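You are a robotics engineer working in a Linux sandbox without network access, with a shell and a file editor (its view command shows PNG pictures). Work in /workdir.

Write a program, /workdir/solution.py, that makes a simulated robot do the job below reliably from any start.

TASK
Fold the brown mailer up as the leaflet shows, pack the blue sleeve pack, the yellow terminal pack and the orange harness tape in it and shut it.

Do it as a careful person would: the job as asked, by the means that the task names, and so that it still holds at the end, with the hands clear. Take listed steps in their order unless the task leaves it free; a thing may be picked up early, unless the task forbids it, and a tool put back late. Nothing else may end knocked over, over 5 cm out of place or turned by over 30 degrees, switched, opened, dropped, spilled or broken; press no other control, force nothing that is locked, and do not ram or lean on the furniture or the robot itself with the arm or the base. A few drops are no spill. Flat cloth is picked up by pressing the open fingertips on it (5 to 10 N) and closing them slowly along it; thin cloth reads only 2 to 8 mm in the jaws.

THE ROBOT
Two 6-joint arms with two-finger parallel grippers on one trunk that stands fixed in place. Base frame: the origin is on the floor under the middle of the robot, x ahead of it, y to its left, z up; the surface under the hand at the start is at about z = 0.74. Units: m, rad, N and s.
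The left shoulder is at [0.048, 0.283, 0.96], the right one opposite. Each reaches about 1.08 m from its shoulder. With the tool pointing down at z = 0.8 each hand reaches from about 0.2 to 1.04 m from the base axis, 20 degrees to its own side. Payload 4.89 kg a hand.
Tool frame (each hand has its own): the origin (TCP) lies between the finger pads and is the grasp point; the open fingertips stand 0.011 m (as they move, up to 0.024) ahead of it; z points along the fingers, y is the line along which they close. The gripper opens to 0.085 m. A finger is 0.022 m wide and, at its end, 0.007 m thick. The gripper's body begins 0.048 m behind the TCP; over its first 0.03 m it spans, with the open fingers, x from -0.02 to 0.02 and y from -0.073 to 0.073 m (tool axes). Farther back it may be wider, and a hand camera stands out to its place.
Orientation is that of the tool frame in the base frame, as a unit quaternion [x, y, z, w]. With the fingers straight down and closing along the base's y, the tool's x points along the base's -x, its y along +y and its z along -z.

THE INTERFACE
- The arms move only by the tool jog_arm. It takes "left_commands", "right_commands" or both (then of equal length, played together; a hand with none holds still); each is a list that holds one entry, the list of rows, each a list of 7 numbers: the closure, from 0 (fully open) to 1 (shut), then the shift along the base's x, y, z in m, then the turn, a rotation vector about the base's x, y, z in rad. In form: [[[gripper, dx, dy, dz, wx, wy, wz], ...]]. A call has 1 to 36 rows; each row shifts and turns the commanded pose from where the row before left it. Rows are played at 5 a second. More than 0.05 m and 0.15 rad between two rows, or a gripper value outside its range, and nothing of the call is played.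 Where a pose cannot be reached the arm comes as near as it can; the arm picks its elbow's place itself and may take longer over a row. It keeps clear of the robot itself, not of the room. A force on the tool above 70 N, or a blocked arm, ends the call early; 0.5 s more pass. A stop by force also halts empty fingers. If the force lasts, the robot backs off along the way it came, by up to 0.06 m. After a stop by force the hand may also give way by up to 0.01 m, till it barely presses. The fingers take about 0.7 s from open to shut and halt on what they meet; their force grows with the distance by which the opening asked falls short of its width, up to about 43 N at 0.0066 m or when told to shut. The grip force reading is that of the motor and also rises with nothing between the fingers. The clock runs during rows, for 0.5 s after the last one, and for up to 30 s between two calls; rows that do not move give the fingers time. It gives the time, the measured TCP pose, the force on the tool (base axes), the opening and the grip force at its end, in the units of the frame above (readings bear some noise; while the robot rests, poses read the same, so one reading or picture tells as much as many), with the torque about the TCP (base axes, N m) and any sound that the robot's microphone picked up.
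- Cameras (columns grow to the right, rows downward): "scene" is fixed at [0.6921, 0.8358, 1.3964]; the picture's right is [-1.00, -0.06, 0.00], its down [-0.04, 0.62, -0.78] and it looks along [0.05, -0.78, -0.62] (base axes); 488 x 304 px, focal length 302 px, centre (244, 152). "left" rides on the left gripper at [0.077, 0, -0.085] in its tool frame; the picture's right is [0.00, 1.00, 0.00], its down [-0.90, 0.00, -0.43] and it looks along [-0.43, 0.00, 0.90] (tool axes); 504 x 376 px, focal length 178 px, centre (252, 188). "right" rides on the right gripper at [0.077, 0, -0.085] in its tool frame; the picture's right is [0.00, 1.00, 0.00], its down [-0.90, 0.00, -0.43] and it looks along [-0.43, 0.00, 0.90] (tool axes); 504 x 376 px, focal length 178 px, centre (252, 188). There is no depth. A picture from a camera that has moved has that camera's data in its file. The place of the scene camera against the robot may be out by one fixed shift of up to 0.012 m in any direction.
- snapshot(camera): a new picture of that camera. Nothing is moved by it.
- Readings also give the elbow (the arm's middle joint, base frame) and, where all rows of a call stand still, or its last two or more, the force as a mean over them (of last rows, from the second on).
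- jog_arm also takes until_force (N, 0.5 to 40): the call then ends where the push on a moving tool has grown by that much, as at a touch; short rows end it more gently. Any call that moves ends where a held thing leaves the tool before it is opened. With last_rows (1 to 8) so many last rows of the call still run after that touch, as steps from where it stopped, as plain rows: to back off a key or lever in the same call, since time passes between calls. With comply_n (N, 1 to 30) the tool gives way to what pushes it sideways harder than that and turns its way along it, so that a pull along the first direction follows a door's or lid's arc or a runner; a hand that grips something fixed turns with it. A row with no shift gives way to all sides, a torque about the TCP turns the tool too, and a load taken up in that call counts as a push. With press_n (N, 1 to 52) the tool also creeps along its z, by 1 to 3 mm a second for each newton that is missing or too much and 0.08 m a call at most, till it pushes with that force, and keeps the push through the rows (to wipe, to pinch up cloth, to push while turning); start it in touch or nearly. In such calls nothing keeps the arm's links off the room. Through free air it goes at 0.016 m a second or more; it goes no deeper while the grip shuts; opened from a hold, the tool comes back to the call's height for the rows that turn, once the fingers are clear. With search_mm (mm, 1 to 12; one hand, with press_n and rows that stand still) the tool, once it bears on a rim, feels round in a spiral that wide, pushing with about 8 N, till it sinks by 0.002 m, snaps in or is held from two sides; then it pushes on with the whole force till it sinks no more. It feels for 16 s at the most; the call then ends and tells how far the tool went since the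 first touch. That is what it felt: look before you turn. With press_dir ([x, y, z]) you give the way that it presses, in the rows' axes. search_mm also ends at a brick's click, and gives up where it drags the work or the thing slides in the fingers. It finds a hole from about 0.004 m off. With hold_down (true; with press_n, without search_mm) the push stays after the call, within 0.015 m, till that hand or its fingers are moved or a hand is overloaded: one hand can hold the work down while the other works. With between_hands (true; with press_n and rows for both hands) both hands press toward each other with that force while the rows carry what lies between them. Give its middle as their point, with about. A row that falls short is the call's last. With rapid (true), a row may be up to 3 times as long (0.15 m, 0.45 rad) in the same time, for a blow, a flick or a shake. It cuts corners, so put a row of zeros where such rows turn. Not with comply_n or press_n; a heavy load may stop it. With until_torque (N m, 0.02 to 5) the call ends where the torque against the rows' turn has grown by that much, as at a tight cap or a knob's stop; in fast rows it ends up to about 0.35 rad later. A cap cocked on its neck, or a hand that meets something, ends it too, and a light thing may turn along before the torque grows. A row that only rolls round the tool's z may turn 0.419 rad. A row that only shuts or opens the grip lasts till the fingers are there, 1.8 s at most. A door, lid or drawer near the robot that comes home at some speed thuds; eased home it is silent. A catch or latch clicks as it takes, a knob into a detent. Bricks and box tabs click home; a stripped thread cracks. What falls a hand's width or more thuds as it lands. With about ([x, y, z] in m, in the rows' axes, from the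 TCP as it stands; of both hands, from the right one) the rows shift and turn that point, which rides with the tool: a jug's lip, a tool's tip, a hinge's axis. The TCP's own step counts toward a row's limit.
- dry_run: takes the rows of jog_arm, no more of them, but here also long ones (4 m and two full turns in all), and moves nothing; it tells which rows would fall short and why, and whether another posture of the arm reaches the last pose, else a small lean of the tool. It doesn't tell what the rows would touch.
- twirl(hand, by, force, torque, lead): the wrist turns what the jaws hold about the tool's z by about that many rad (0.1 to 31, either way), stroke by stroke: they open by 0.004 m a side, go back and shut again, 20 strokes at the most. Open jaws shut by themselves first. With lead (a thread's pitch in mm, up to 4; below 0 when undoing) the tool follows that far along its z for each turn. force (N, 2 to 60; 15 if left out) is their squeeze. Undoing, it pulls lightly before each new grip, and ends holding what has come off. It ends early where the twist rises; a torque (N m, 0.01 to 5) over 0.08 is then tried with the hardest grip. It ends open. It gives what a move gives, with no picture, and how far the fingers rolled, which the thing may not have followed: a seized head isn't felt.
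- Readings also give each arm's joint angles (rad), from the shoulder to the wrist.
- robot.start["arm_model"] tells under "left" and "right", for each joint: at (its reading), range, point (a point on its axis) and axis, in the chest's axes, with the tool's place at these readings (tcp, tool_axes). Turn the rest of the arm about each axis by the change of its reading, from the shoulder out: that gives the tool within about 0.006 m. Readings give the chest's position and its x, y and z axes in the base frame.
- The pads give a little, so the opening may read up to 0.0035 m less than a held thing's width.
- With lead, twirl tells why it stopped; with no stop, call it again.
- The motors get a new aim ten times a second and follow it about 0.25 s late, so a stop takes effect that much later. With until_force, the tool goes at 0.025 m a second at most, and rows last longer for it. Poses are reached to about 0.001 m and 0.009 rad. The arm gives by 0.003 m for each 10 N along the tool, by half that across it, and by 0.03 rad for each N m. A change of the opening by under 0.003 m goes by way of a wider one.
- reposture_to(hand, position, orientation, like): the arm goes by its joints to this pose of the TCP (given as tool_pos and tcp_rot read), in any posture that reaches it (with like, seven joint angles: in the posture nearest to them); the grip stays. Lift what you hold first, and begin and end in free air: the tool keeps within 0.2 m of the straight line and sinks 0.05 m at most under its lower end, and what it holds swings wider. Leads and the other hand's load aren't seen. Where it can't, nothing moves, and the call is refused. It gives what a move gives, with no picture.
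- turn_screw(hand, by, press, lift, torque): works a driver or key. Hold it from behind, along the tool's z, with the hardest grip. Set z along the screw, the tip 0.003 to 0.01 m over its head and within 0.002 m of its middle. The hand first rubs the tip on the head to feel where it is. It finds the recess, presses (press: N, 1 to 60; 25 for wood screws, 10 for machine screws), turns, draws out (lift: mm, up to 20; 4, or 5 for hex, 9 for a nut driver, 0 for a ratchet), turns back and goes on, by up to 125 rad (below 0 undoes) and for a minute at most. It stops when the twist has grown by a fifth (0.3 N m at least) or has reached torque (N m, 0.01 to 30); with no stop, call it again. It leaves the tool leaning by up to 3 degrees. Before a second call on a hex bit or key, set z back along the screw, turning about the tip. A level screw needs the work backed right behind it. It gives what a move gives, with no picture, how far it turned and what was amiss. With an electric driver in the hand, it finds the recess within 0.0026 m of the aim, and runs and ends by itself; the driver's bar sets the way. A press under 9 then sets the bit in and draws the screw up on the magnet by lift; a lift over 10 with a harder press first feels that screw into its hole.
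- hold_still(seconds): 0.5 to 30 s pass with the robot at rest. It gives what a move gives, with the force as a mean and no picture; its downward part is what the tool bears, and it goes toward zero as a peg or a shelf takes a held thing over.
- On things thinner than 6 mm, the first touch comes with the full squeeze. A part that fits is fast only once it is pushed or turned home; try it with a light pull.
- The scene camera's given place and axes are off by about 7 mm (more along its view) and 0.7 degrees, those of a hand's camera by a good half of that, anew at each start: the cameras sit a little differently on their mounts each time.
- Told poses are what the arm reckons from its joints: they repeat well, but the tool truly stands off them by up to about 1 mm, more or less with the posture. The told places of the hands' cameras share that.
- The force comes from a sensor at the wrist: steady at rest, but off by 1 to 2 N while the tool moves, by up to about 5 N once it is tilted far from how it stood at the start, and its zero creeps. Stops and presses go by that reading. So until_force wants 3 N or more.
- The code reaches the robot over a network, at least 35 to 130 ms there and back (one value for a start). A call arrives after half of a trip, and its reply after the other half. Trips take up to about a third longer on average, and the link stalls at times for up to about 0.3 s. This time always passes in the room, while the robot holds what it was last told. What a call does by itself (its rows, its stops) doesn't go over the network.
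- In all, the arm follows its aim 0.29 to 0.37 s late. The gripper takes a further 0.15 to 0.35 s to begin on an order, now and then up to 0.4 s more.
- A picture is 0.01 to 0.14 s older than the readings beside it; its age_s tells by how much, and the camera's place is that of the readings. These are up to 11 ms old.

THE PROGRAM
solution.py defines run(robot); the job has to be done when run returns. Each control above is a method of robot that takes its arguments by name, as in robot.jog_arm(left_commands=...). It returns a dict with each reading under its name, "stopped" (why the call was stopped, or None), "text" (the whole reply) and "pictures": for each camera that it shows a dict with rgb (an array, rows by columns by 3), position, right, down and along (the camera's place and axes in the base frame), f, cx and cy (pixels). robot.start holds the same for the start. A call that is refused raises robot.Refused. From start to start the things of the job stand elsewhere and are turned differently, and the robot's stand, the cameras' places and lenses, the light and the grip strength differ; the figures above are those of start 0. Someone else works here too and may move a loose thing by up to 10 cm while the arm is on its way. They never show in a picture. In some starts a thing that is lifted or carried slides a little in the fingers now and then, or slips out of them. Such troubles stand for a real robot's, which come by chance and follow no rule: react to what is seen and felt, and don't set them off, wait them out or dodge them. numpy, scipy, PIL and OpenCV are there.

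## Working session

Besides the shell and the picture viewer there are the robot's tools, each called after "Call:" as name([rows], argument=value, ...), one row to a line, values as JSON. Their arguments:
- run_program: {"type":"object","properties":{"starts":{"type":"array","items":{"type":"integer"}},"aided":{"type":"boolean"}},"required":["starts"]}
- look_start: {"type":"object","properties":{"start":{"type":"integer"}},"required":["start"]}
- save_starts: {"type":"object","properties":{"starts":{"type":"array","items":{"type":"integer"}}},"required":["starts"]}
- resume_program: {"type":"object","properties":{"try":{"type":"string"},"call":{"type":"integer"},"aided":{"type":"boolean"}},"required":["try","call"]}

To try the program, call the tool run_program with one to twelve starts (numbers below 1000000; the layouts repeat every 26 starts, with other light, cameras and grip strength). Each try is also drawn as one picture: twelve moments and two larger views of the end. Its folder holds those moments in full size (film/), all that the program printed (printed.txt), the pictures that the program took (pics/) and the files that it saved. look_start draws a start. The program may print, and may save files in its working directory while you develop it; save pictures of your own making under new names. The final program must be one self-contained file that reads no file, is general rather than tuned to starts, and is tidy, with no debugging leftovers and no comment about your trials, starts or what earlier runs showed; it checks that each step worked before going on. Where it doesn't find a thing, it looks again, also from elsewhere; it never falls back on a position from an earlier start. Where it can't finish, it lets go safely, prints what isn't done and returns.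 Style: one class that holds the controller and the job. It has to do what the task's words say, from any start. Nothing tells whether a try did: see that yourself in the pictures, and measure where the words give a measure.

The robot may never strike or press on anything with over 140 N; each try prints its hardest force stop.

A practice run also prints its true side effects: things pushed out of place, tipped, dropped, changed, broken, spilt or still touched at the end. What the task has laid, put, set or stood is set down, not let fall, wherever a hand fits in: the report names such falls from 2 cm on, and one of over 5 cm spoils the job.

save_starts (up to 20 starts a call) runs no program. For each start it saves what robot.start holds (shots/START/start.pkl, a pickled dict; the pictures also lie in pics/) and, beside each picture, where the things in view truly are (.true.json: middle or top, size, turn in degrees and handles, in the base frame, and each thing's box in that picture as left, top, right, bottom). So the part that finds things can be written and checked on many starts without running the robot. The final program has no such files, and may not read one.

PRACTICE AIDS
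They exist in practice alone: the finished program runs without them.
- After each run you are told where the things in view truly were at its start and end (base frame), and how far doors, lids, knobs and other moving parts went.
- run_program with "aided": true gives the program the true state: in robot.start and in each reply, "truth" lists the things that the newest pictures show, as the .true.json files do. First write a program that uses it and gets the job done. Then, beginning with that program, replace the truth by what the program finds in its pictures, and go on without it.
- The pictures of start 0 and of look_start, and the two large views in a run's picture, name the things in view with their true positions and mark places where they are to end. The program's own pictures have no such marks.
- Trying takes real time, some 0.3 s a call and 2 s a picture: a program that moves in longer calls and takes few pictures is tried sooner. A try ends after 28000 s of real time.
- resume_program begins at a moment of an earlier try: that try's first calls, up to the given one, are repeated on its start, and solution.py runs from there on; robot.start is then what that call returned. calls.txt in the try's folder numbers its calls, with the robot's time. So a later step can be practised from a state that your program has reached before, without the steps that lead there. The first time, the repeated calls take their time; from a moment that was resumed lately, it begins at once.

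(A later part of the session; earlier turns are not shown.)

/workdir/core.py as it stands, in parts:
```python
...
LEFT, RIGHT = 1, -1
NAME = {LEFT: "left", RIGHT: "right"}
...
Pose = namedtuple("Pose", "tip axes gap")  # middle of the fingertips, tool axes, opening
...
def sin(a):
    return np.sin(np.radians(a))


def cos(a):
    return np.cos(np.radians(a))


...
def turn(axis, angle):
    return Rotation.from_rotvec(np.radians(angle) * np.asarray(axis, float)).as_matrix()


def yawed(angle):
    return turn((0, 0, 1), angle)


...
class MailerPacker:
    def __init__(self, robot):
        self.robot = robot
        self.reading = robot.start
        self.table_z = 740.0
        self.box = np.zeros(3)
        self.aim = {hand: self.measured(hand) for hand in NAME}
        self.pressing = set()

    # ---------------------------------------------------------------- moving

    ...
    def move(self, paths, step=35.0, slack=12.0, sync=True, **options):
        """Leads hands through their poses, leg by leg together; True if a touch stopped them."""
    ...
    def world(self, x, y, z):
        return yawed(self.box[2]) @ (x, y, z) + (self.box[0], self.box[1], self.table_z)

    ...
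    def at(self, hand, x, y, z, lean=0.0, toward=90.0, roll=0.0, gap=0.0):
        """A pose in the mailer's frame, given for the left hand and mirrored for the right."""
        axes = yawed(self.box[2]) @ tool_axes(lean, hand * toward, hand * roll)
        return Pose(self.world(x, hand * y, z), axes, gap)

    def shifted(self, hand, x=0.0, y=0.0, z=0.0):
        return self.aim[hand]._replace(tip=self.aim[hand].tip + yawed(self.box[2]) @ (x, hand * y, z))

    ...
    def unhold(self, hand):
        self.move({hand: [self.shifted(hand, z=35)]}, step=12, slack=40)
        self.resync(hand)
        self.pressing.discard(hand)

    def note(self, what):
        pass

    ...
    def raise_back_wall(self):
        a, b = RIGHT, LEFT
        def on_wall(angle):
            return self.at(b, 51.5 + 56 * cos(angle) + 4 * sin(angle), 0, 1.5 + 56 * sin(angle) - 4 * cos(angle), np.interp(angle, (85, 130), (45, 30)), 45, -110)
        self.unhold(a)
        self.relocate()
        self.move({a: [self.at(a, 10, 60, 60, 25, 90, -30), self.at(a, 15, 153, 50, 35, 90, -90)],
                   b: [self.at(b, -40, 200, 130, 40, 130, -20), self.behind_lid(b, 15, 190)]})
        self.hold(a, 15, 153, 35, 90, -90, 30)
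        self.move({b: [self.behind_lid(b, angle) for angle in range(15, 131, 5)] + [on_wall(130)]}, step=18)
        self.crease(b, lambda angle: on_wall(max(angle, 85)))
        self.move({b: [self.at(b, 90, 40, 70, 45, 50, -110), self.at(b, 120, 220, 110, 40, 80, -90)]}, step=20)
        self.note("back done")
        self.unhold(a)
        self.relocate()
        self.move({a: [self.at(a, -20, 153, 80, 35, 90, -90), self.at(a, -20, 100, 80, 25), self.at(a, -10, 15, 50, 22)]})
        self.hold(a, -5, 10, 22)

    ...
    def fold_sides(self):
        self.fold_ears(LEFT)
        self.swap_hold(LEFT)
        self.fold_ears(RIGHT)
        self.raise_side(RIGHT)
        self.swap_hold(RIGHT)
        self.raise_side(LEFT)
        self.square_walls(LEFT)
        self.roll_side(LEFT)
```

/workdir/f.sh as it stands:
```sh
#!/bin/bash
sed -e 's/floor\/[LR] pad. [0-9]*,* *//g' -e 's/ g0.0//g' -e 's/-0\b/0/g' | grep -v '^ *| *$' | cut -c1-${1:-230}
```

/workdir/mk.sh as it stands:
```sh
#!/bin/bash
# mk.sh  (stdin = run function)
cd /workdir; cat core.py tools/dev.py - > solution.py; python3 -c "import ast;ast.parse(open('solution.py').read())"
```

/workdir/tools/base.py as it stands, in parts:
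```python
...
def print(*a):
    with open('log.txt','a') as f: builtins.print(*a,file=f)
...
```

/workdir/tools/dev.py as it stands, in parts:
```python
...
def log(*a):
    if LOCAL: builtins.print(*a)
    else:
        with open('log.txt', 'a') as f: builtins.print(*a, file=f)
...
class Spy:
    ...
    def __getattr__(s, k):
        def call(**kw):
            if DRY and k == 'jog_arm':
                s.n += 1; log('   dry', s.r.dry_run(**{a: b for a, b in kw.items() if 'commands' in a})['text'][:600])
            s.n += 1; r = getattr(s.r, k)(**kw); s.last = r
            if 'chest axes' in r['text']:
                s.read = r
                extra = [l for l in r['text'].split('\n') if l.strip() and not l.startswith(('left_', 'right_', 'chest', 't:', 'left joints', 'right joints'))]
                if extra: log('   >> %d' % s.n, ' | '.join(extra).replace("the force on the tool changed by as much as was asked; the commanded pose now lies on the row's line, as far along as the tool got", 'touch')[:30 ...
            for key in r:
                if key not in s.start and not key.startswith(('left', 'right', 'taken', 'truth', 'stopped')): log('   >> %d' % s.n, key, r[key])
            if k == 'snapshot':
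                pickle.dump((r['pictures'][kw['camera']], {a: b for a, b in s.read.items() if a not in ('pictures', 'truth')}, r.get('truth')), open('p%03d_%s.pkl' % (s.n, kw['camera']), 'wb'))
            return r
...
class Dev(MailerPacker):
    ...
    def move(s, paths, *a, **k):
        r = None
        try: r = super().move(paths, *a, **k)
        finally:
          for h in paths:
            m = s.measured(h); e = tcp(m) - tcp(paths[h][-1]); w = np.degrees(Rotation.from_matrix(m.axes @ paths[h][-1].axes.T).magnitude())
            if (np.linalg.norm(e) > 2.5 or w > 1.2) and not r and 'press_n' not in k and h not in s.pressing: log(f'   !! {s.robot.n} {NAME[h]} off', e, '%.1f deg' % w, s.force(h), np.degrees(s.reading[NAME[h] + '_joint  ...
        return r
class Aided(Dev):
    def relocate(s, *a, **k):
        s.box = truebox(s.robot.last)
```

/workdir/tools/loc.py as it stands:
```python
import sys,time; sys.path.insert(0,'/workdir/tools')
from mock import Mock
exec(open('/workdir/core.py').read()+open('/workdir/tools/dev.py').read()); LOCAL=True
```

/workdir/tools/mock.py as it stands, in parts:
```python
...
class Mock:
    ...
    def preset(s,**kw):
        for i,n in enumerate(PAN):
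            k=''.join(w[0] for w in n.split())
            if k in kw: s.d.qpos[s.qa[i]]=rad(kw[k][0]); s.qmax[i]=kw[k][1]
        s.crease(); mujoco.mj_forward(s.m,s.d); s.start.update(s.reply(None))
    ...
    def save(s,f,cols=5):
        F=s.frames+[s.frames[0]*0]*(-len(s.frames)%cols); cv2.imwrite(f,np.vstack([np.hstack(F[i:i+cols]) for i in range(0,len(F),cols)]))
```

```bash
cd /workdir && python3 - <<'E'
s=open('core.py').read()
a=s.index('''        self.unhold(a)
        self.relocate()
        self.move({a: [self.at(a, -20, 153, 80''')
s=s[:a]+'''
    def on_front(self, hand, z=45.0, gap=0.0, x=-51.5, y=48.0):
        return self.at(hand, x, y + (z - 45) * 0.4, z, 22, 90, -90, gap)

    def beside(self, hand):
        return self.at(hand, -50, 220, 150, 30, 90, -90)

    def take_front(self, hand):
        """Takes the front wall in one hand's jaws, from the other hand's."""
        other = -hand
        self.move({hand: [self.beside(hand), self.on_front(hand, 100, 60, -58), self.on_front(hand, 45, 60, -58), self.on_front(hand, gap=10)]})
        if other in self.pressing:
            self.unhold(other)
        self.move({hand: [self.on_front(hand)] * 4})
        if self.holder:
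            self.move({other: [self.on_front(other, gap=30)] * 3 + [self.on_front(other, 100, 30), self.beside(other)]})
        self.holder = hand
        self.note("front taken")

    def carry(self, x, y, lift=5):
        """Moves the mailer by its front wall."""
        path = [self.shifted(self.holder, z=lift)]
        self.box = np.array([x, y, 0.0])
        down = self.on_front(self.holder)
        self.move({self.holder: path + [down._replace(tip=down.tip + (0, 0, lift)), down]}, step=15)
        self.note("carried")

    def fold_ears(self, b):
        """Sweeps a fingertip round the crease of each ear on one side, till the ear lies on its wall."""
        def round_crease(angle, radius):
            off = np.interp(angle, (140, 170), (12, 9))
            return 53 - radius * sin(angle) + off * cos(angle), 90 + radius * cos(angle) + off * sin(angle)
        def back(angle, radius=33.0, z=22.0):
            toward = np.interp(angle, (0, 70, 140), (65, 140, 165))
            return self.at(b, *round_crease(angle, radius), z, np.interp(angle, (0, 70, 140), (45, 35, 22)), toward, toward - 180)
        def front(angle, radius=33.0, z=40.0):
            x, y = round_crease(angle, radius)
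            return self.at(b, 3 - x, y, z, 15, 90, 0)
        self.move({b: [self.at(b, 0, 240, 90, 40, 90, -90), back(-30, 110, 50), back(-30)]})
        self.move({b: [back(angle) for angle in range(-20, 181, 10)] + [back(180)] * 4}, step=8)
        self.note("back ear")
        self.move({b: [back(150), back(130, z=40), back(130, z=85), front(60, z=90), front(-30, z=90), front(-30)]}, step=20)
        self.note("before")
        self.move({b: [front(angle) for angle in range(-20, 171, 10)] + [front(170)] * 4}, step=8)
        self.note("front ear")
        self.move({b: [front(150), front(130, z=50), front(130, z=85), self.at(b, -30, 160, 100, 30, 90, -30)]}, step=20)
        self.note("ears done")

    def square_back_wall(self, b):
        """Pushes the back wall upright again; its crease gives as the ears are folded."""
        back = lambda x, y: self.at(b, x, y, 50, 45, 45, -110)
        self.move({b: [self.at(b, -20, 270, 110, 40, 100, -70), self.at(b, 100, 250, 90, 40, 70, -90), back(110, 180), back(105, 60), back(85, 30)]})
        self.move({b: [back(58, 30)] * 4}, step=6)
        self.note("back squared")
        self.move({b: [back(105, 60), back(110, 180), self.at(b, 100, 280, 80, 40, 80, -60)]})
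        self.note("squared")

    def roll_side(self, b):
        def straddle(y, z, lean, gap):
            """The inner finger's tip at y, z."""
            return self.at(b, -14, y + gap / 2 * cos(lean), z - gap / 2 * sin(lean), lean, 90, 0, gap)
        def backed(z, lean, gap, y=96.0):
            """The outer finger's tip against the outer wall."""
            return self.at(b, -14, y - gap / 2 * cos(lean), z + gap / 2 * sin(lean), lean, 90, 0, gap)
        a = -b
        down = self.aim[a]
        self.move({b: [straddle(290, 50, 50, 0), straddle(265, 14, 50, 0)], a: [down, self.shifted(a, z=55)]})
        self.note("lifted")
        self.move({b: [straddle(222, 14, 50, 0), straddle(220, 30, 50, 0)], a: [self.aim[a], down]}, step=12)
        self.note("outside")
        rise = [straddle(102 + 122 * cos(a), 122 * sin(a), np.interp(a, (20, 60), (50, 35)), np.interp(a, (20, 60), (0, 54))) for a in range(15, 91, 5)]
        over = [straddle(93 + 50 * cos(a) + 9 * sin(a), 73 + 50 * sin(a) - 3 * cos(a), 35 - (a - 90) / 9, 54) for a in range(100, 181, 10)]
        self.move({b: rise}, step=12)
        self.note("risen")
        self.move({b: over}, step=10)
        self.note("over")
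        self.move({b: [backed(50, 12, 50), backed(44, 0, 44), backed(36, 0, 34), backed(32, 0, 24, 95), backed(32, 0, 16, 94.5)]}, step=3)
        self.note("down")

    def pinch_side(self, hand, gap):
        self.move({hand: [self.at(hand, -14, 89.7, 32, gap=gap)] * 5})
        self.note("pinch %.1f" % gap)

    def fold_sides(self):
        self.take_front(LEFT)
        self.carry(self.box[0] + 70, 0)
        self.fold_ears(RIGHT)
        self.take_front(RIGHT)
        self.fold_ears(LEFT)
        self.square_back_wall(LEFT)
        self.roll_side(LEFT)

'''
s=s.replace("        self.pressing = set()\n","        self.pressing = set()\n        self.holder = None\n")
s=s.replace('''        if other in self.pressing:
            self.unhold(other)
''','''        if other in self.pressing:
            self.unhold(other)
            self.move({other: [self.beside(other)]})
''')
open('core.py','w').write(s)
E
cat > t1.py <<'E'
exec(open('/workdir/tools/loc.py').read())
r=Mock(box=(0.59,0,0),edge=.565); r.preset(fw=(85,147),bw=(85,147)); j=Aided(r); j.relocate(); t=time.time()
try:
    j.move({h:[j.beside(h)] for h in NAME}); j.fold_sides(); j.pinch_side(LEFT,8)
except Failed as e: print(e)
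r.frames=r.frames[-20:]
r.save('v/a.png'); print(time.time()-t,r.t)
E
python3 t1.py | ./f.sh
```

```text
[3] front taken: L(-52,48,45 g2.6 F0,0,0) R(-50,-220,150 F0,0,0) bw=82 fw=90 | d 0.0,0.3,0.0 
       | front wall/L pada 10, front wall/L padb 10
[4] carried: L(-52,48,45 g2.6 F0,0,0) R(-120,-220,150 F0,0,0) bw=76 fw=90 | d 0.0,0.3,0.0 
       | front wall/L pada 11, front wall/L padb 11
[6] back ear: L(-51,48,45 g2.6 F1,0,0) R(44,-57,22 F-1,0,1) bw=64 fw=90 rbe=166 rlw=65 | d 0.4,2.3,0.2 
       | front wall/L pada 37, front wall/L padb 27, R back ear/R folla 19, R back ear/R outer wall 19, R lid wing/R plug 4, L back ear/L outer wall 5, R back ear/R padb 2
[7] before: L(-52,48,45 g2.6 F0,0,0) R(-77,-113,40 F0,0,0) bw=76 fw=90 rbe=102 rlw=62 | d 0.0,2.2,0.0 
       | front wall/L pada 11, front wall/L padb 25, R back ear/R padb 2
[8] front ear: L(-52,48,45 g2.6 F-2,1,0) R(-35,-59,40 F2,-1,0) bw=84 fw=90 rbe=99 rfe=171 rlw=99 | d 0.6,2.3,0.2 
       | front wall/L pada 21, front wall/L padb 27, R front ear/R padb 3, R folla/R front ear 3, R lid wing/R plug 1
[9] ears done: L(-52,48,45 g2.6 F0,0,0) R(-30,-160,100 F0,0,0) bw=80 fw=90 rbe=98 rfe=107 rlw=65 | d 0.0,2.6,0.0 
       | front wall/L pada 17, front wall/L padb 10, R front ear/R padb 2, R lid wing/R plug 1, R folla/R front ear 1
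[12] front taken: L(-50,220,150 F0,0,0) R(-52,-48,45 g2.6 F0,0,0) bw=81 fw=90 rbe=96 rfe=102 rlw=61 | d 0.0,2.6,0.0 
       | front wall/L pada 12, front wall/L padb 18, front wall/R pada 11, front wall/R padb 11
[14] back ear: L(44,57,22 F-1,0,1) R(-51,-48,45 g2.5 F1,0,0) bw=64 fw=90 lbe=167 rbe=96 rfe=100 rlw=59 | d 0.4,2.0,0.2 
       | front wall/R pada 27, front wall/R padb 22, L back ear/L follb 4, L back ear/L outer wall 1, L back ear/L pada 2, L back ear/L padb 1
[15] before: L(-77,113,40 F0,0,0) R(-52,-48,45 g2.6 F0,0,0) bw=76 fw=90 lbe=103 rbe=95 rfe=100 rlw=59 | d 0.0,2.1,0.0 
       | front wall/R pada 17, front wall/R padb 12, L back ear/L pada 1
[16] front ear: L(-35,59,40 F1,0,0) R(-52,-48,45 g2.6 F-1,0,0) bw=84 fw=90 lbe=100 lfe=172 rbe=95 rfe=99 rlw=59 | d 0.6,2.1,0.3 
       | front wall/R pada 31, front wall/R padb 20, L front ear/L pada 4, L follb/L front ear 3
[17] ears done: L(-30,160,100 F0,0,0) R(-52,-48,45 g2.6 F0,0,0) bw=83 fw=90 lbe=100 lfe=107 rbe=95 rfe=99 rlw=59 | d 0.0,1.8,0.0 
       | front wall/R pada 12, front wall/R padb 16, L front ear/L pada 0
[19] back squared: L(58,30,50 F0,0,0) R(-52,-48,45 g2.6 F0,0,0) bw=92 fw=90 lbe=98 lfe=104 rbe=95 rfe=99 rlw=59 | d 0.1,1.7,0.1 
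       | front wall/R pada 11, front wall/R padb 11, L knuckleb/L lid wing 0
[20] squared: L(100,280,80 F0,0,0) R(-52,-48,45 g2.6 F0,0,0) bw=87 fw=90 lbe=98 lfe=103 rbe=95 rfe=99 rlw=59 | d 0.0,1.7,0.0 
       | front wall/R pada 10, front wall/R padb 10
[21] lifted: L(-14,265,14 F0,0,0) R(-52,-48,100 g2.6 F0,0,-1) bw=79 fw=58 lbe=97 lfe=102 rbe=95 rfe=99 rlw=59 | d -7.9,1.5,0.0 t32
       | front wall/R pada 12, front wall/R padb 12
[22] outside: L(-14,220,30 F0,1,-1) R(-52,-48,45 g2.6 F0,-1,1) bw=78 fw=90 lbe=97 lfe=101 liw=9 low=7 lwt=14 rbe=95 rfe=99 rlw=59 | d 0.0,2.4,0.0 t1
       | front wall/R pada 24, front wall/R padb 24, L follb/L inner wall 2
[23] risen: L(-14,124,107 g53.9 F0,1,0) R(-52,-48,45 g2.6 F0,0,1) bw=80 fw=90 lbe=97 lfe=101 liw=16 low=72 lwt=24 rbe=95 rfe=99 rlw=59 row=2 | d 0.1,2.9,0.0 t2
       | front wall/R pada 13, front wall/R padb 12, L follb/L inner wall 1, L inner wall/L padb 1
[24] over: L(-14,69,66 g54.5 F0,7,4) R(-52,-49,45 g2.6 F-1,-6,-1) bw=81 fw=90 lbe=98 lfe=101 liw=15 low=90 lwt=73 rbe=95 rfe=99 rlw=59 | d 0.1,0.4,0.2 
       | front wall/R pada 17, front wall/R padb 10, L inner wall/L padb 1, L front ear/L outer wall 6, L outer wall/L pada 6, L back ear/L wall top 1
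[25] down: L(-14,87,32 g16.2 F0,2,1) R(-52,-48,45 g2.6 F0,-2,0) bw=82 fw=90 lbe=93 lfe=93 liw=100 low=90 lwt=71 rbe=95 rfe=99 rlw=59 | d 0.1,0.3,0.1 
       | front wall/R pada 11, front wall/R padb 11, L front ear/L outer wall 3, L back ear/L wall top 9, L outer wall/L pada 3, L inner wall/L padb 1, L back ear/L inner wall 4, L front ear/L inner wall 1
[26] pinch 8.0: L(-14,90,32 g9.5 F0,2,1) R(-52,-48,45 g2.6 F0,-2,0) bw=84 fw=90 lbe=91 lfe=91 liw=90 low=90 lwt=90 rbe=95 rfe=99 rlw=59 | d 0.1,0.2,0.1 
       | front wall/R pada 11, front wall/R padb 11, L back ear/L wall top 86, L outer wall/L pada 6, L inner wall/L padb 5, L back ear/L inner wall 0
28.179057598114014 81.20000000000098
```

```bash
cd /workdir && python3 - <<'E'
s=open('core.py').read()
a=s.index("    def roll_side"); b=s.index("    def pinch_side")
s=s[:a]+'''    def straddle(self, hand, y, z, lean=50.0, gap=0.0, x=-14.0):
        """A hand at a side strip with its inner finger's tip at y, z."""
        return self.at(hand, x, y + gap / 2 * cos(lean), z - gap / 2 * sin(lean), lean, 90, 0, gap)

    def raise_side(self, b):
        """Tips the mailer up to get a finger under a side strip, and creases the outer wall."""
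        a = -b
        down, hinge = self.aim[a], self.world(51.5, 0, 0)
        tipping = turn(yawed(self.box[2])[:, 1], 17)
        tipped = Pose(hinge + tipping @ (down.tip - hinge), tipping @ down.axes, 0.0)
        under = lambda angle: self.straddle(b, 102 + 120 * cos(angle), 120 * sin(angle), x=-30)
        self.move({b: [self.straddle(b, 280, 70, x=-30), self.straddle(b, 262, 12, x=-30)], a: [down, tipped]})
        self.note("tipped")
        self.move({b: [self.straddle(b, 230, 12, x=-30), under(10), under(15)], a: [tipped, tipped, down]}, step=12)
        self.note("under")
        self.move({b: [under(angle) for angle in range(20, 101, 10)]}, step=15)
        self.note("side up")
        self.move({b: [under(angle) for angle in range(90, 19, -10)] + [self.straddle(b, 270, 40)]}, step=25)
        self.note("side released")

    def roll_side(self, b):
        def backed(z, lean, gap, y=96.0):
            """The outer finger's tip against the outer wall."""
            return self.at(b, -14, y - gap / 2 * cos(lean), z + gap / 2 * sin(lean), lean, 90, 0, gap)
        rise = [self.straddle(b, 102 + 122 * cos(a), 122 * sin(a), np.interp(a, (20, 60), (50, 35)), np.interp(a, (20, 60), (0, 54))) for a in (7, *range(15, 91, 5))]
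        over = [self.straddle(b, 93 + 50 * cos(a) + 9 * sin(a), 73 + 50 * sin(a) - 3 * cos(a), 35 - (a - 90) / 9, 54) for a in range(100, 181, 10)]
        self.move({b: [self.straddle(b, 280, 50), self.straddle(b, 260, 14)]})
        self.move({b: rise}, step=12)
        self.note("risen")
        self.move({b: over}, step=10)
        self.note("over")
        self.move({b: [backed(50, 12, 50), backed(44, 0, 44), backed(36, 0, 34), backed(32, 0, 24, 95), backed(32, 0, 16, 94.5)]}, step=3)
        self.note("down")

'''+s[b:]
s=s.replace('''        self.square_back_wall(LEFT)
''','''        self.raise_side(LEFT)
        self.square_back_wall(LEFT)
''')
s=s.replace("[self.at(b, -20, 270, 110, 40, 100, -70), self.at(b, 100, 250, 90, 40, 70, -90), back(110, 180)","[self.at(b, 0, 290, 90, 45, 90, -50), self.at(b, 110, 270, 90, 45, 70, -90), back(110, 180)")
s=s.replace("np.interp(angle, (0, 70, 140), (45, 35, 22))","np.interp(angle, (20, 80, 140), (52, 38, 22))").replace("np.interp(angle, (0, 70, 140), (65, 140, 165))","np.interp(angle, (-10, 60, 140), (70, 135, 165))")
s=s.replace("def back(angle, radius=33.0, z=22.0)","def back(angle, radius=33.0, z=28.0)")
open('core.py','w').write(s)
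E
python3 t1.py | ./f.sh
```

```text
[3] front taken: L(-52,48,45 g2.6 F0,0,0) R(-50,-220,150 F0,0,0) bw=82 fw=90 | d 0.0,0.3,0.0 
       | front wall/L pada 10, front wall/L padb 10
[4] carried: L(-52,48,45 g2.6 F0,0,0) R(-120,-220,150 F0,0,0) bw=76 fw=90 | d 0.0,0.3,0.0 
       | front wall/L pada 11, front wall/L padb 11
[6] back ear: L(-51,48,45 g2.6 F1,0,0) R(44,-57,28 F-1,0,1) bw=63 fw=90 rbe=162 | d 0.4,1.6,0.2 
       | front wall/L pada 37, front wall/L padb 28, R back ear/R folla 15, R back ear/R outer wall 13, L knucklea/lid 1, L back ear/L outer wall 2, R back ear/R padb 3
[7] before: L(-52,48,45 g2.6 F0,0,0) R(-77,-113,40 F0,0,0) bw=77 fw=90 rbe=99 | d 0.0,1.4,0.0 
       | front wall/L pada 10, front wall/L padb 22, R back ear/R padb 1
[8] front ear: L(-52,48,45 g2.5 F-2,0,0) R(-35,-59,40 F2,0,0) bw=84 fw=90 rbe=96 rfe=171 | d 0.7,1.4,0.4 
       | front wall/L pada 24, front wall/L padb 22, R front ear/R padb 3, R folla/R front ear 2
[9] ears done: L(-52,48,45 g2.6 F0,0,0) R(-30,-160,100 F0,0,0) bw=82 fw=90 rbe=95 rfe=107 | d 0.0,1.7,0.0 
       | front wall/L pada 13, front wall/L padb 18
[12] front taken: L(-50,220,150 F0,0,0) R(-52,-48,45 g2.6 F0,0,0) bw=81 fw=90 rbe=94 rfe=102 | d 0.0,1.8,0.0 
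       | front wall/L pada 10, front wall/L padb 10, front wall/R pada 10, front wall/R padb 10
[14] back ear: L(44,57,28 F-1,0,1) R(-51,-48,45 g2.5 F0,0,0) bw=63 fw=90 lbe=163 rbe=93 rfe=100 | d 0.4,1.1,0.2 
       | front wall/R pada 19, front wall/R padb 29, L back ear/L follb 4, L back ear/L pada 2
[15] before: L(-77,113,40 F0,0,0) R(-52,-48,45 g2.6 F0,0,0) bw=76 fw=90 lbe=100 rbe=93 rfe=100 | d 0.0,1.3,0.0 
       | front wall/R pada 10, front wall/R padb 10, L back ear/L pada 1
[16] front ear: L(-35,59,40 F1,0,0) R(-52,-48,45 g2.5 F-1,0,0) bw=84 fw=90 lbe=97 lfe=172 rbe=93 rfe=99 | d 0.7,1.3,0.3 
       | front wall/R pada 25, front wall/R padb 23, L front ear/L pada 3, L follb/L front ear 4
[17] ears done: L(-30,160,100 F0,0,0) R(-52,-48,45 g2.6 F0,0,0) bw=82 fw=90 lbe=96 lfe=107 rbe=93 rfe=99 | d 0.0,1.0,0.0 
       | front wall/R pada 12, front wall/R padb 12, L front ear/L pada 1
[18] tipped: L(-30,262,12 F0,0,0) R(-34,-48,73 g2.6 F0,0,0) bw=80 fw=90 lbe=96 lfe=106 rbe=93 rfe=99 | d 2.8,1.0,0.0 t17
       | front wall/R pada 10, front wall/R padb 10
[19] under: L(-30,218,31 F0,1,-1) R(-52,-48,45 g2.6 F0,-1,1) bw=79 fw=90 lbe=95 lfe=104 liw=9 low=8 lwt=14 rbe=93 rfe=99 | d 0.0,1.6,0.0 t1
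       | front wall/R pada 16, front wall/R padb 11, L follb/L inner wall 1
[20] side up: L(-30,81,118 F0,1,1) R(-52,-48,45 g2.6 F0,-1,0) bw=80 fw=90 lbe=95 lfe=103 liw=13 low=84 lwt=20 rbe=92 rfe=99 | d 0.1,1.4,0.1 t1
       | front wall/R pada 10, front wall/R padb 10, L follb/L inner wall 1, L inner wall/L pada 1
[21] side released: L(-14,270,40 F0,0,0) R(-52,-48,45 g2.6 F0,0,0) bw=81 fw=90 lbe=94 lfe=102 liw=4 low=38 lwt=7 rbe=92 rfe=99 | d 0.0,0.8,0.0 
       | front wall/R pada 11, front wall/R padb 11, L inner wall/L pada 0, L follb/L inner wall 0
[23] back squared: L(58,30,50 F0,0,0) R(-52,-48,45 g2.6 F0,0,0) bw=92 fw=90 lbe=94 lfe=101 liw=3 low=35 lwt=7 rbe=92 rfe=99 | d 0.2,0.7,0.1 
       | front wall/R pada 12, front wall/R padb 16, L knuckleb/L lid wing 1
[24] squared: L(100,280,80 F0,0,0) R(-52,-48,45 g2.6 F0,0,0) bw=86 fw=90 lbe=94 lfe=100 liw=3 low=35 lwt=7 rbe=92 rfe=99 | d 0.0,0.8,0.0 
       | front wall/R pada 16, front wall/R padb 13
[26] risen: L(-14,124,107 g53.9 F0,1,0) R(-52,-48,45 g2.6 F0,-1,0) bw=82 fw=90 lbe=94 lfe=100 liw=10 low=78 lwt=16 rbe=92 rfe=99 | d 0.1,0.9,0.0 
       | front wall/R pada 12, front wall/R padb 12, L follb/L inner wall 0
[27] over: L(-14,69,66 g54.5 F0,6,3) R(-52,-49,45 g2.5 F-1,-5,-1) bw=82 fw=90 lbe=96 lfe=100 liw=15 low=90 lwt=73 rbe=92 rfe=99 | d 0.1,0.8,0.1 
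       | front wall/R pada 24, front wall/R padb 11, L inner wall/L padb 2, L front ear/L outer wall 5, L outer wall/L pada 4, L back ear/L wall top 2
[28] down: L(-14,87,32 g16.0 F0,1,1) R(-52,-48,45 g2.6 F0,-1,-1) bw=83 fw=90 lbe=92 lfe=93 liw=95 low=90 lwt=76 rbe=92 rfe=99 | d 0.1,0.0,0.0 
       | front wall/R pada 12, front wall/R padb 12, L front ear/L outer wall 2, L back ear/L wall top 11, L outer wall/L pada 2, L inner wall/L padb 1, L back ear/L inner wall 3, L front ear/L inner wall 1
[29] pinch 8.0: L(-14,90,32 g9.5 F0,1,0) R(-52,-48,45 g2.6 F0,-1,0) bw=85 fw=90 lbe=90 lfe=90 liw=91 low=90 lwt=90 rbe=92 rfe=99 | d 0.0,0.1,0.1 
       | front wall/R pada 10, front wall/R padb 10, L front ear/L inner wall 0, L back ear/L outer wall 1, L back ear/L wall top 30, L outer wall/L pada 5, L inner wall/L padb 6
37.491570711135864 90.79999999999907
```

```bash
cd /workdir && sed -i "s/np.linalg.norm(e) > 2.5 or w > 1.2/np.linalg.norm(e) > 4 or w > 1.5/" tools/dev.py && ./mk.sh <<'E'
def run(robot):
    j=Aided(robot); j.relocate(); j.fine=('low','lwt','liw','row','rwt','riw'); j.pressing.add(RIGHT)
    j.snaps={'down':('scene','left'),'over':('scene','left'),'pinch 8.0':('scene','left','right')}
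    try:
        j.fold_sides()
        j.pinch_side(LEFT,12)
        j.pinch_side(LEFT,8)
    except Failed as e: log('FAILED',e)
E
```

```text
(no output)
```

Call:
resume_program(try="016_start17", call=34, aided=true)

```text
start 17: the program ran to its end; ended at 232 s after 38 calls; force stops 0; side effects: kit box front is still touched; kit box left side is still touched; kit box left inner is still touched; picture: runs/020_start17/film.png
truly, at the start (base frame, m): brown mailer middle [0.696, -0.021, 0.741], turned -89.0 degrees; blue sleeve pack middle [0.676, 0.415, 0.748], turned 129.0 degrees; brown mailer inside top [0.7, -0.02, 0.743], turned -89.0 degrees; yellow terminal pack middle [0.832, -0.243, 0.748], turned 36.0 degrees; orange harness tape middle [0.677, -0.351, 0.748], turned 63.0 degrees; brown mailer left inner wall middle [0.692, 0.185, 0.741], turned to -0.0 degrees (shut 90.0, open 0.0); brown mailer right inner wall middle [0.7, -0.226, 0.741], turned to -0.0 degrees (shut 90.0, open 0.0); brown mailer left wall top middle [0.693, 0.147, 0.741], turned to -0.0 degrees (shut 90.0, open 0.0); brown mailer left outer wall middle [0.693, 0.108, 0.741], turned to -0.0 degrees (shut 90.0, open 0.0); brown mailer right wall top middle [0.699, -0.188, 0.741], turned to -0.0 degrees (shut 90.0, open 0.0); brown mailer left front ear middle [0.608, 0.09, 0.741], turned to -0.0 degrees (shut 90.0, open 0.0); brown mailer left back ear middle [0.779, 0.094, 0.741], turned to 0.0 degrees (shut 90.0, open 0.0); brown mailer right outer wall middle [0.698, -0.149, 0.741], turned to -0.0 degrees (shut 90.0, open 0.0); brown mailer right front ear middle [0.613, -0.135, 0.741], turned to -0.0 degrees (shut 90.0, open 0.0); brown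 mailer left lid wing middle [0.865, 0.091, 0.741], turned to 0.0 degrees (shut 90.0, open 0.0); brown mailer right back ear middle [0.784, -0.132, 0.741], turned to 0.0 degrees (shut 90.0, open 0.0)
truly, at the end (base frame, m): brown mailer middle [0.658, 0.003, 0.741], turned -90.0 degrees; brown mailer inside top [0.662, 0.003, 0.743], turned -90.0 degrees; yellow terminal pack middle [0.832, -0.243, 0.748], turned 36.0 degrees; orange harness tape middle [0.677, -0.351, 0.748], turned 63.0 degrees; brown mailer left wall top middle [0.658, 0.093, 0.813], turned to 88.6 degrees (shut 90.0, open 0.0); brown mailer left inner wall middle [0.658, 0.081, 0.779], turned to 77.0 degrees (shut 90.0, open 0.0); brown mailer left outer wall middle [0.658, 0.096, 0.777], turned to 89.1 degrees (shut 90.0, open 0.0); brown mailer left front ear middle [0.629, 0.093, 0.776], turned to 89.4 degrees (shut 90.0, open 0.0); brown mailer right front ear middle [0.629, -0.087, 0.776], turned to 92.0 degrees (shut 90.0, open 0.0); brown mailer front wall middle [0.606, 0.002, 0.777], turned to 89.5 degrees (shut 90.0, open 0.0); brown mailer right back ear middle [0.69, -0.089, 0.777], turned to 86.1 degrees (shut 90.0, open 0.0); brown mailer left lid wing middle [0.717, 0.111, 0.861], turned to 1.5 degrees (shut 90.0, open 0.0); brown mailer right outer wall middle [0.658, -0.126, 0.742], turned to 0.0 degrees (shut 90.0, open 0.0); brown mailer back wall middle [0.712, 0.003, 0.777], turned to 85.5 degrees (shut 90.0, open 0.0); brown mailer lid middle [0.718, 0.003, 0.862], turned to 0.7 degrees (shut 90.0, open 0.0); brown mailer right lid wing middle [0.719, -0.105, 0.861], turned to -0.0 degrees (shut 90.0, open 0.0)
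truly, parts that move: brown mailer left inner wall turns from 90 (shut) to 0 (open) degrees: -0 at the start, -0 to 77 on the way, 77 at the end; brown mailer right inner wall turns from 90 (shut) to 0 (open) degrees: -0 at the start, -0 to -0 on the way, -0 at the end; brown mailer left wall top turns from 90 (shut) to 0 (open) degrees: -0 at the start, -0 to 95.7 on the way, 88.6 at the end; brown mailer left outer wall turns from 90 (shut) to 0 (open) degrees: -0 at the start, -0 to 90.4 on the way, 89.1 at the end; brown mailer right wall top turns from 90 (shut) to 0 (open) degrees: -0 at the start, -0 to 1.9 on the way, 0.9 at the end; brown mailer left front ear turns from 90 (shut) to 0 (open) degrees: -0 at the start, -27 to 172 on the way, 89.4 at the end; brown mailer left back ear turns from 90 (shut) to 0 (open) degrees: 0 at the start, -20.4 to 162.4 on the way, 89.3 at the end; brown mailer right outer wall turns from 90 (shut) to 0 (open) degrees: -0 at the start, -0.2 to 2.5 on the way, 0 at the end
```

```bash
cd /workdir && cat $(ls -d runs/* | tail -1)/log.txt | ./f.sh
```

```text
[4] front taken: L(-51,48,44 g2.9 F0,0,-1) R(-50,-220,149 F1,-1,-1) bw=83 fw=90 lbe=-7 lfe=-12 rfe=-12 | d 0.9,1.2,0.2 
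[5] carried: L(-51,49,45 g2.9 F0,-1,-1) R(-123,-242,149 F1,-1,-1) bw=82 fw=90 lbe=-7 lfe=-12 rfe=-12 | d 0.4,1.2,0.1 
[7] back ear: L(-51,49,45 g3.2 F2,0,-1) R(43,-57,28 F-2,0,0) bw=67 fw=90 lbe=-7 lfe=-12 rbe=162 rfe=-12 | d 1.5,1.8,0.7 
[8] before: L(-51,49,45 g2.9 F0,0,-1) R(-77,-113,40 F0,-1,0) bw=67 fw=90 lbe=-7 lfe=-12 rbe=86 rfe=-12 | d 0.3,1.4,0.3 
[9] front ear: L(-51,49,46 g3.2 F-1,1,-1) R(-35,-60,40 F2,-2,0) bw=68 fw=90 lbe=-7 lfe=-12 rbe=86 rfe=172 | d 0.1,1.2,0.0 
[10] ears done: L(-51,48,46 g2.9 F0,0,0) R(-30,-161,100 F1,-1,0) bw=68 fw=90 lbe=-7 lfe=-12 rbe=86 rfe=92 | d 0.5,1.0,0.0 
[13] front taken: L(-50,221,150 F1,-1,-1) R(-51,-49,44 g2.9 F0,-1,0) bw=68 fw=89 lfe=-12 rbe=86 rfe=92 | d 0.4,1.0,0.1 
[15] back ear: L(43,58,28 F-1,1,-2) R(-51,-49,45 g3.2 F1,-1,0) bw=66 fw=89 lbe=162 lfe=-12 rbe=86 rfe=92 | d 1.3,0.6,0.3 
[16] before: L(-77,113,40 F0,0,0) R(-52,-49,45 g2.9 F0,0,0) bw=66 fw=89 lbe=87 lfe=-12 rbe=86 rfe=92 | d 0.5,1.0,0.0 
[17] front ear: L(-35,60,41 F2,0,-1) R(-52,-49,45 g3.2 F-1,-2,0) bw=67 fw=89 lbe=87 lfe=172 rbe=86 rfe=92 | d 0.1,1.4,0.3 
[18] ears done: L(-31,161,101 F0,-1,-1) R(-52,-49,45 g2.9 F0,0,0) bw=67 fw=89 lbe=87 lfe=92 rbe=86 rfe=92 | d 0.5,1.0,0.0 
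[19] tipped: L(-30,263,13 F0,-2,0) R(-34,-49,72 g2.9 F0,-1,0) bw=68 fw=90 lfe=92 rbe=86 rfe=92 | d 3.1,1.0,0.2 t17
[20] under: L(-30,219,32 F0,-1,-1) R(-51,-48,45 g3.2 F1,-1,2) bw=69 fw=89 lfe=92 liw=7.7 low=15.1 lwt=8.5 rbe=86 rfe=92 | d 1.5,0.4,0.7 t1
[21] side up: L(-31,82,119 F0,-1,0) R(-51,-48,45 g2.9 F1,-2,1) bw=69 fw=90 lbe=90 lfe=92 liw=7.9 low=90.4 lwt=9.3 rbe=86 rfe=92 | d 1.1,0.0,0.2 
[22] side released: L(-15,271,41 F0,-2,0) R(-51,-48,45 g2.9 F0,-2,1) bw=69 fw=90 lfe=92 rbe=86 rfe=92 | d 1.0,0.0,0.1 
[24] back squared: L(58,31,51 F1,-2,2) R(-51,-48,45 g2.9 F0,-1,1) bw=93 fw=90 lbe=88 lfe=92 low=41.6 rbe=86 rfe=92 | d 0.9,0.2,0.0 
[25] squared: L(99,280,81 F0,-2,0) R(-51,-48,45 g2.9 F0,-2,1) bw=85 fw=90 lfe=92 rbe=86 rfe=92 | d 1.0,0.0,0.1 
[27] risen: L(-14,125,107 g53.9 F0,-1,-1) R(-51,-48,45 g2.9 F0,-1,0) bw=85 fw=90 lbe=89 lfe=92 liw=3.4 low=86.1 lwt=3.9 rbe=86 rfe=92 | d 0.9,0.2,0.0 
[30] over: L(-14,69,66 g54.5 F0,1,1) R(-51,-49,45 g2.9 F0,-2,0) bw=85 fw=90 lbe=91 lfe=92 liw=12.3 low=90.4 lwt=73.2 rbe=86 rfe=92 | d 0.9,0.0,0.0 
[33] down: L(-14,86,35 g20.9 F0,-3,3) R(-51,-48,44 g2.9 F0,1,0) bw=86 fw=90 lbe=89 lfe=89 liw=67.4 low=89.2 lwt=95.5 rbe=86 rfe=92 | d 0.9,1.0,0.0 
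[34] pinch 12.0: L(-15,88,35 g19.1 F-1,-6,6) R(-52,-47,44 g2.9 F1,6,-1) bw=86 fw=90 lbe=89 lfe=89 liw=75.3 low=89.1 lwt=89.8 rbe=86 rfe=92 | d 0.9,2.6,0.1 
[38] pinch 8.0: L(-15,88,35 g18.8 F-1,-6,4) R(-52,-47,44 g2.9 F1,6,-1) bw=86 fw=90 lfe=89 liw=76.9 low=89.1 lwt=88.7 rbe=86 rfe=92 | d 0.9,2.6,0.1 
```

```bash
cd /workdir && tail -8 runs/020_start17/calls.txt && ./mk.sh <<'E'
def run(robot):
    j=Aided(robot); j.relocate(); j.fine=('low','lwt','liw','row','rwt','riw'); j.holder=RIGHT
    j.aim[RIGHT]=j.aim[RIGHT]._replace(gap=0)
    def go(z,gap,lean=0,y=95):
        j.move({LEFT:[j.at(LEFT,-14,y-gap/2,z,lean,90,0,gap)]*3},step=2); j.note('z%s g%s'%(z,gap))
    try:
        for z,g in ((34,24),(36,19),(38,16),(39,13),(39,10),(37,10),(35,10),(35,8),(33,8),(31,8),(31,20)): go(z,g)
        j.robot.snapshot(camera='left'); j.robot.snapshot(camera='right')
    except Failed as e: log('FAILED',e)
E
```

```text
65 228.0 s jog_arm
66 228.1 s snapshot
67 228.2 s snapshot
68 230.0 s jog_arm
69 231.8 s jog_arm
70 231.9 s snapshot
71 232.1 s snapshot
72 232.2 s snapshot
```

Call:
resume_program(try="020_start17", call=65, aided=true)

```text
start 17: the program ran to its end; ended at 246 s after 13 calls; force stops 0; side effects: kit box front is still touched; picture: runs/021_start17/film.png
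truly, at the start (base frame, m): brown mailer middle [0.696, -0.021, 0.741], turned -89.0 degrees; blue sleeve pack middle [0.676, 0.415, 0.748], turned 129.0 degrees; brown mailer inside top [0.7, -0.02, 0.743], turned -89.0 degrees; yellow terminal pack middle [0.832, -0.243, 0.748], turned 36.0 degrees; orange harness tape middle [0.677, -0.351, 0.748], turned 63.0 degrees; brown mailer left inner wall middle [0.692, 0.185, 0.741], turned to -0.0 degrees (shut 90.0, open 0.0); brown mailer right inner wall middle [0.7, -0.226, 0.741], turned to -0.0 degrees (shut 90.0, open 0.0); brown mailer left wall top middle [0.693, 0.147, 0.741], turned to -0.0 degrees (shut 90.0, open 0.0); brown mailer left outer wall middle [0.693, 0.108, 0.741], turned to -0.0 degrees (shut 90.0, open 0.0); brown mailer right wall top middle [0.699, -0.188, 0.741], turned to -0.0 degrees (shut 90.0, open 0.0); brown mailer left front ear middle [0.608, 0.09, 0.741], turned to -0.0 degrees (shut 90.0, open 0.0); brown mailer left back ear middle [0.779, 0.094, 0.741], turned to 0.0 degrees (shut 90.0, open 0.0); brown mailer right outer wall middle [0.698, -0.149, 0.741], turned to -0.0 degrees (shut 90.0, open 0.0); brown mailer right front ear middle [0.613, -0.135, 0.741], turned to -0.0 degrees (shut 90.0, open 0.0); brown mailer left lid wing middle [0.865, 0.091, 0.741], turned to 0.0 degrees (shut 90.0, open 0.0); brown mailer right back ear middle [0.784, -0.132, 0.741], turned to 0.0 degrees (shut 90.0, open 0.0)
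truly, at the end (base frame, m): brown mailer middle [0.658, 0.001, 0.742], turned -90.0 degrees; blue sleeve pack middle [0.676, 0.415, 0.748], turned 129.0 degrees; brown mailer inside top [0.662, 0.001, 0.743], turned -90.0 degrees; yellow terminal pack middle [0.832, -0.243, 0.748], turned 36.0 degrees; orange harness tape middle [0.677, -0.351, 0.748], turned 63.0 degrees; brown mailer left inner wall middle [0.658, 0.087, 0.779], turned to 98.1 degrees (shut 90.0, open 0.0); brown mailer left wall top middle [0.658, 0.091, 0.814], turned to 81.3 degrees (shut 90.0, open 0.0); brown mailer left outer wall middle [0.658, 0.094, 0.778], turned to 89.7 degrees (shut 90.0, open 0.0); brown mailer left front ear middle [0.629, 0.091, 0.776], turned to 89.5 degrees (shut 90.0, open 0.0); brown mailer right front ear middle [0.629, -0.088, 0.776], turned to 92.0 degrees (shut 90.0, open 0.0); brown mailer front wall middle [0.606, 0.001, 0.777], turned to 89.6 degrees (shut 90.0, open 0.0); brown mailer right back ear middle [0.69, -0.09, 0.777], turned to 86.1 degrees (shut 90.0, open 0.0); brown mailer left lid wing middle [0.718, 0.109, 0.862], turned to 1.4 degrees (shut 90.0, open 0.0); brown mailer right outer wall middle [0.658, -0.128, 0.742], turned to 0.6 degrees (shut 90.0, open 0.0); brown mailer back wall middle [0.713, 0.001, 0.777], turned to 85.3 degrees (shut 90.0, open 0.0); brown mailer lid middle [0.719, 0.001, 0.862], turned to 0.7 degrees (shut 90.0, open 0.0)
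truly, parts that move: brown mailer left inner wall turns from 90 (shut) to 0 (open) degrees: -0 at the start, -0 to 102.1 on the way, 98.1 at the end; brown mailer right inner wall turns from 90 (shut) to 0 (open) degrees: -0 at the start, -0 to -0 on the way, -0 at the end; brown mailer left wall top turns from 90 (shut) to 0 (open) degrees: -0 at the start, -0 to 96.3 on the way, 81.3 at the end; brown mailer left outer wall turns from 90 (shut) to 0 (open) degrees: -0 at the start, -0 to 90.4 on the way, 89.7 at the end; brown mailer right wall top turns from 90 (shut) to 0 (open) degrees: -0 at the start, -0 to 1.9 on the way, 0.9 at the end; brown mailer left front ear turns from 90 (shut) to 0 (open) degrees: -0 at the start, -11.9 to 172 on the way, 89.5 at the end; brown mailer left back ear turns from 90 (shut) to 0 (open) degrees: 0 at the start, -7.3 to 162.4 on the way, 89.4 at the end; brown mailer right outer wall turns from 90 (shut) to 0 (open) degrees: -0 at the start, -0.2 to 0.9 on the way, 0.6 at the end
```

```bash
cd /workdir && cat $(ls -d runs/* | tail -1)/log.txt | ./f.sh
```

```text
[1] z34 g24: L(-14,83,33 g24.1 F0,-1,0) R(-52,-49,44 g2.9 F1,1,0) bw=86 fw=90 lbe=89 lfe=89 liw=63.3 low=89.1 lwt=96.3 rbe=86 rfe=92 | d 0.0,0.0,0.0 
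[2] z36 g19: L(-14,85,35 g20.9 F0,-2,0) R(-52,-48,44 g2.9 F0,2,0) bw=86 fw=90 lbe=89 lfe=89 liw=66.9 low=89.2 lwt=95.9 rbe=86 rfe=92 | d 0.6,0.6,0.3 
[3] z38 g16: L(-14,87,36 g20.0 F0,-5,-1) R(-52,-48,45 g3.2 F0,4,0) bw=86 fw=90 lbe=89 lfe=89 liw=72.5 low=89.2 lwt=91.8 rbe=86 rfe=92 | d 0.4,2.2,0.5 t1
[4] z39 g13: L(-14,88,37 g18.0 F0,-5,-1) R(-52,-48,45 g3.2 F0,4,1) bw=85 fw=90 lbe=89 lfe=89 liw=82.7 low=89.1 lwt=84.5 rbe=86 rfe=92 | d 0.4,2.6,0.5 t1
   >> 5 stopped in row 3 (left hand): the held thing left the tool; the commanded pose is now the measured one
[5] z39 g10: L(-14,91,37 g10.4 F0,-1,0) R(-52,-49,44 g3.2 F0,0,0) bw=85 fw=90 lbe=90 lfe=90 liw=102.1 low=89.8 lwt=77.9 rbe=86 rfe=92 | d 0.6,0.6,0.3 
[6] z37 g10: L(-14,90,37 g9.9 F0,0,0) R(-52,-49,44 g2.9 F0,0,0) bw=85 fw=90 lbe=89 lfe=90 liw=101.0 low=89.7 lwt=78.3 rbe=86 rfe=92 | d 0.6,0.4,0.3 
   >> 7 heard: click
   >> 7 heard click
[7] z35 g10: L(-14,90,35 g9.9 F0,0,0) R(-52,-49,44 g2.9 F0,0,0) bw=85 fw=90 lbe=89 lfe=90 liw=99.1 low=89.7 lwt=80.2 rbe=86 rfe=92 | d 0.4,0.2,0.0 
[8] z35 g8: L(-14,90,35 g9.6 F0,-1,0) R(-52,-49,44 g2.9 F0,0,0) bw=85 fw=90 lbe=89 lfe=90 liw=99.1 low=89.7 lwt=81.2 rbe=86 rfe=92 | d 0.4,0.6,0.1 
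[9] z33 g8: L(-14,90,34 g9.6 F0,0,2) R(-53,-49,44 g2.9 F0,0,-1) bw=85 fw=90 lbe=89 lfe=90 liw=99.1 low=89.7 lwt=81.2 rbe=86 rfe=92 | d 0.4,0.2,0.0 
[10] z31 g8: L(-14,91,33 g9.6 F1,-2,4) R(-53,-49,44 g2.9 F0,1,-1) bw=85 fw=90 lbe=89 lfe=90 liw=99.1 low=89.7 lwt=81.2 rbe=86 rfe=92 | d 0.4,0.4,0.1 
[11] z31 g20: L(-14,85,31 g20.0 F0,1,0) R(-52,-49,44 g2.9 F0,-1,0) bw=85 fw=90 lbe=89 lfe=90 liw=98.1 low=89.7 lwt=81.3 rbe=86 rfe=92 | d 0.0,0.0,0.0 
```

```bash
cd /workdir && python3 - <<'E'
s=open('core.py').read()
a=s.index("        self.move({b: [backed(50, 12, 50)"); b=s.index("    def fold_sides")
s=s[:a]+'''        self.move({b: [backed(50, 12, 50), backed(44, 0, 44), backed(36, 0, 36), backed(26, 2, 32), backed(20, 1, 28, 95.5)]}, step=4)
        self.note("down")
        self.move({b: [backed(20, 2, 24, 95), backed(21, 3, 20, 95), backed(22, 3, 16, 95), backed(23, 2, 13, 95)] + [backed(23, 0, 9.5, 94.5)] * 4}, step=2)
        self.note("shut")
        self.move({b: [backed(18, 0, 9.5, 94.5)] * 3}, step=1.5)
        self.note("seated")
        self.move({b: [backed(18, 0, 18, 99)] * 3 + [backed(95, 0, 18, 99)]})
        self.note("rolled")

'''+s[b:]
s=s.replace('''        self.roll_side(LEFT)
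''','''        self.roll_side(LEFT)
        self.take_front(LEFT)
        self.raise_side(RIGHT)
        self.roll_side(RIGHT)
''')
open('core.py','w').write(s)
s=open('tools/dev.py').read()
s=s.replace("'truth', 'stopped'))","'truth', 'stopped', 'heard'))")
open('tools/dev.py','w').write(s)
E
./mk.sh <<'E'
def run(robot):
    j=Aided(robot); j.relocate(); j.fine=('low','lwt','liw','row','rwt','riw'); j.holder=RIGHT
    j.aim[RIGHT]=j.aim[RIGHT]._replace(gap=0)
    try:
        j.roll_side(LEFT); j.take_front(LEFT); j.raise_side(RIGHT); j.square_back_wall(RIGHT); j.roll_side(RIGHT)
        j.move({RIGHT:[j.beside(RIGHT)]})
        for c in ('scene','left','right'): j.robot.snapshot(camera=c)
    except Failed as e: log('FAILED',e)
E
```

```text
(no output)
```

Call:
resume_program(try="020_start17", call=59, aided=true)

```text
start 17: the program ran to its end; ended at 297 s after 28 calls; force stops 0; side effects: kit box front is still touched; kit box left inner is still touched; picture: runs/022_start17/film.png
truly, at the start (base frame, m): brown mailer middle [0.696, -0.021, 0.741], turned -89.0 degrees; blue sleeve pack middle [0.676, 0.415, 0.748], turned 129.0 degrees; brown mailer inside top [0.7, -0.02, 0.743], turned -89.0 degrees; yellow terminal pack middle [0.832, -0.243, 0.748], turned 36.0 degrees; orange harness tape middle [0.677, -0.351, 0.748], turned 63.0 degrees; brown mailer left inner wall middle [0.692, 0.185, 0.741], turned to -0.0 degrees (shut 90.0, open 0.0); brown mailer right inner wall middle [0.7, -0.226, 0.741], turned to -0.0 degrees (shut 90.0, open 0.0); brown mailer left wall top middle [0.693, 0.147, 0.741], turned to -0.0 degrees (shut 90.0, open 0.0); brown mailer left outer wall middle [0.693, 0.108, 0.741],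 turned to -0.0 degrees (shut 90.0, open 0.0); brown mailer right wall top middle [0.699, -0.188, 0.741], turned to -0.0 degrees (shut 90.0, open 0.0); brown mailer left front ear middle [0.608, 0.09, 0.741], turned to -0.0 degrees (shut 90.0, open 0.0); brown mailer left back ear middle [0.779, 0.094, 0.741], turned to 0.0 degrees (shut 90.0, open 0.0); brown mailer right outer wall middle [0.698, -0.149, 0.741], turned to -0.0 degrees (shut 90.0, open 0.0); brown mailer right front ear middle [0.613, -0.135, 0.741], turned to -0.0 degrees (shut 90.0, open 0.0); brown mailer left lid wing middle [0.865, 0.091, 0.741], turned to 0.0 degrees (shut 90.0, open 0.0); brown mailer right back ear middle [0.784, -0.132, 0.741], turned to 0.0 degrees (shut 90.0, open 0.0)
truly, at the end (base frame, m): brown mailer middle [0.659, 0.001, 0.742], turned -90.0 degrees; brown mailer inside top [0.663, 0.001, 0.743], turned -90.0 degrees; yellow terminal pack middle [0.832, -0.243, 0.748], turned 36.0 degrees; brown mailer left inner wall middle [0.66, 0.069, 0.791], turned to 80.8 degrees (shut 90.0, open 0.0); brown mailer front wall middle [0.608, 0.001, 0.777], turned to 89.7 degrees (shut 90.0, open 0.0); brown mailer left wall top middle [0.66, 0.096, 0.814], turned to 59.0 degrees (shut 90.0, open 0.0); brown mailer left outer wall middle [0.66, 0.097, 0.777], turned to 86.5 degrees (shut 90.0, open 0.0); brown mailer back wall middle [0.711, 0.001, 0.777], turned to 90.8 degrees (shut 90.0, open 0.0); brown mailer left lid wing middle [0.709, 0.109, 0.862], turned to 0.0 degrees (shut 90.0, open 0.0); brown mailer lid middle [0.708, 0.001, 0.862], turned to 1.2 degrees (shut 90.0, open 0.0); brown mailer right front ear middle [0.63, -0.089, 0.776], turned to 89.5 degrees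 (shut 90.0, open 0.0); brown mailer right inner wall middle [0.659, -0.085, 0.78], turned to 109.0 degrees (shut 90.0, open 0.0); brown mailer right wall top middle [0.659, -0.089, 0.814], turned to 69.5 degrees (shut 90.0, open 0.0); brown mailer right outer wall middle [0.659, -0.092, 0.777], turned to 89.9 degrees (shut 90.0, open 0.0); brown mailer right lid wing middle [0.708, -0.107, 0.862], turned to 0.0 degrees (shut 90.0, open 0.0); brown mailer tuck flap middle [0.705, 0.001, 0.944], turned to 0.8 degrees (shut 90.0, open 0.0)
truly, parts that move: brown mailer left inner wall turns from 90 (shut) to 0 (open) degrees: -0 at the start, -0 to 108.3 on the way, 80.8 at the end; brown mailer right inner wall turns from 90 (shut) to 0 (open) degrees: -0 at the start, -0 to 109.3 on the way, 109 at the end; brown mailer left wall top turns from 90 (shut) to 0 (open) degrees: -0 at the start, -0 to 95 on the way, 59 at the end; brown mailer left outer wall turns from 90 (shut) to 0 (open) degrees: -0 at the start, -0 to 90.4 on the way, 86.5 at the end; brown mailer right wall top turns from 90 (shut) to 0 (open) degrees: -0 at the start, -0 to 97.7 on the way, 69.5 at the end; brown mailer left front ear turns from 90 (shut) to 0 (open) degrees: -0 at the start, -11.9 to 172 on the way, 89.5 at the end; brown mailer left back ear turns from 90 (shut) to 0 (open) degrees: 0 at the start, -7.3 to 162.4 on the way, 89.2 at the end; brown mailer right outer wall turns from 90 (shut) to 0 (open) degrees: -0 at the start, -0.2 to 90.4 on the way, 89.9 at the end
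```

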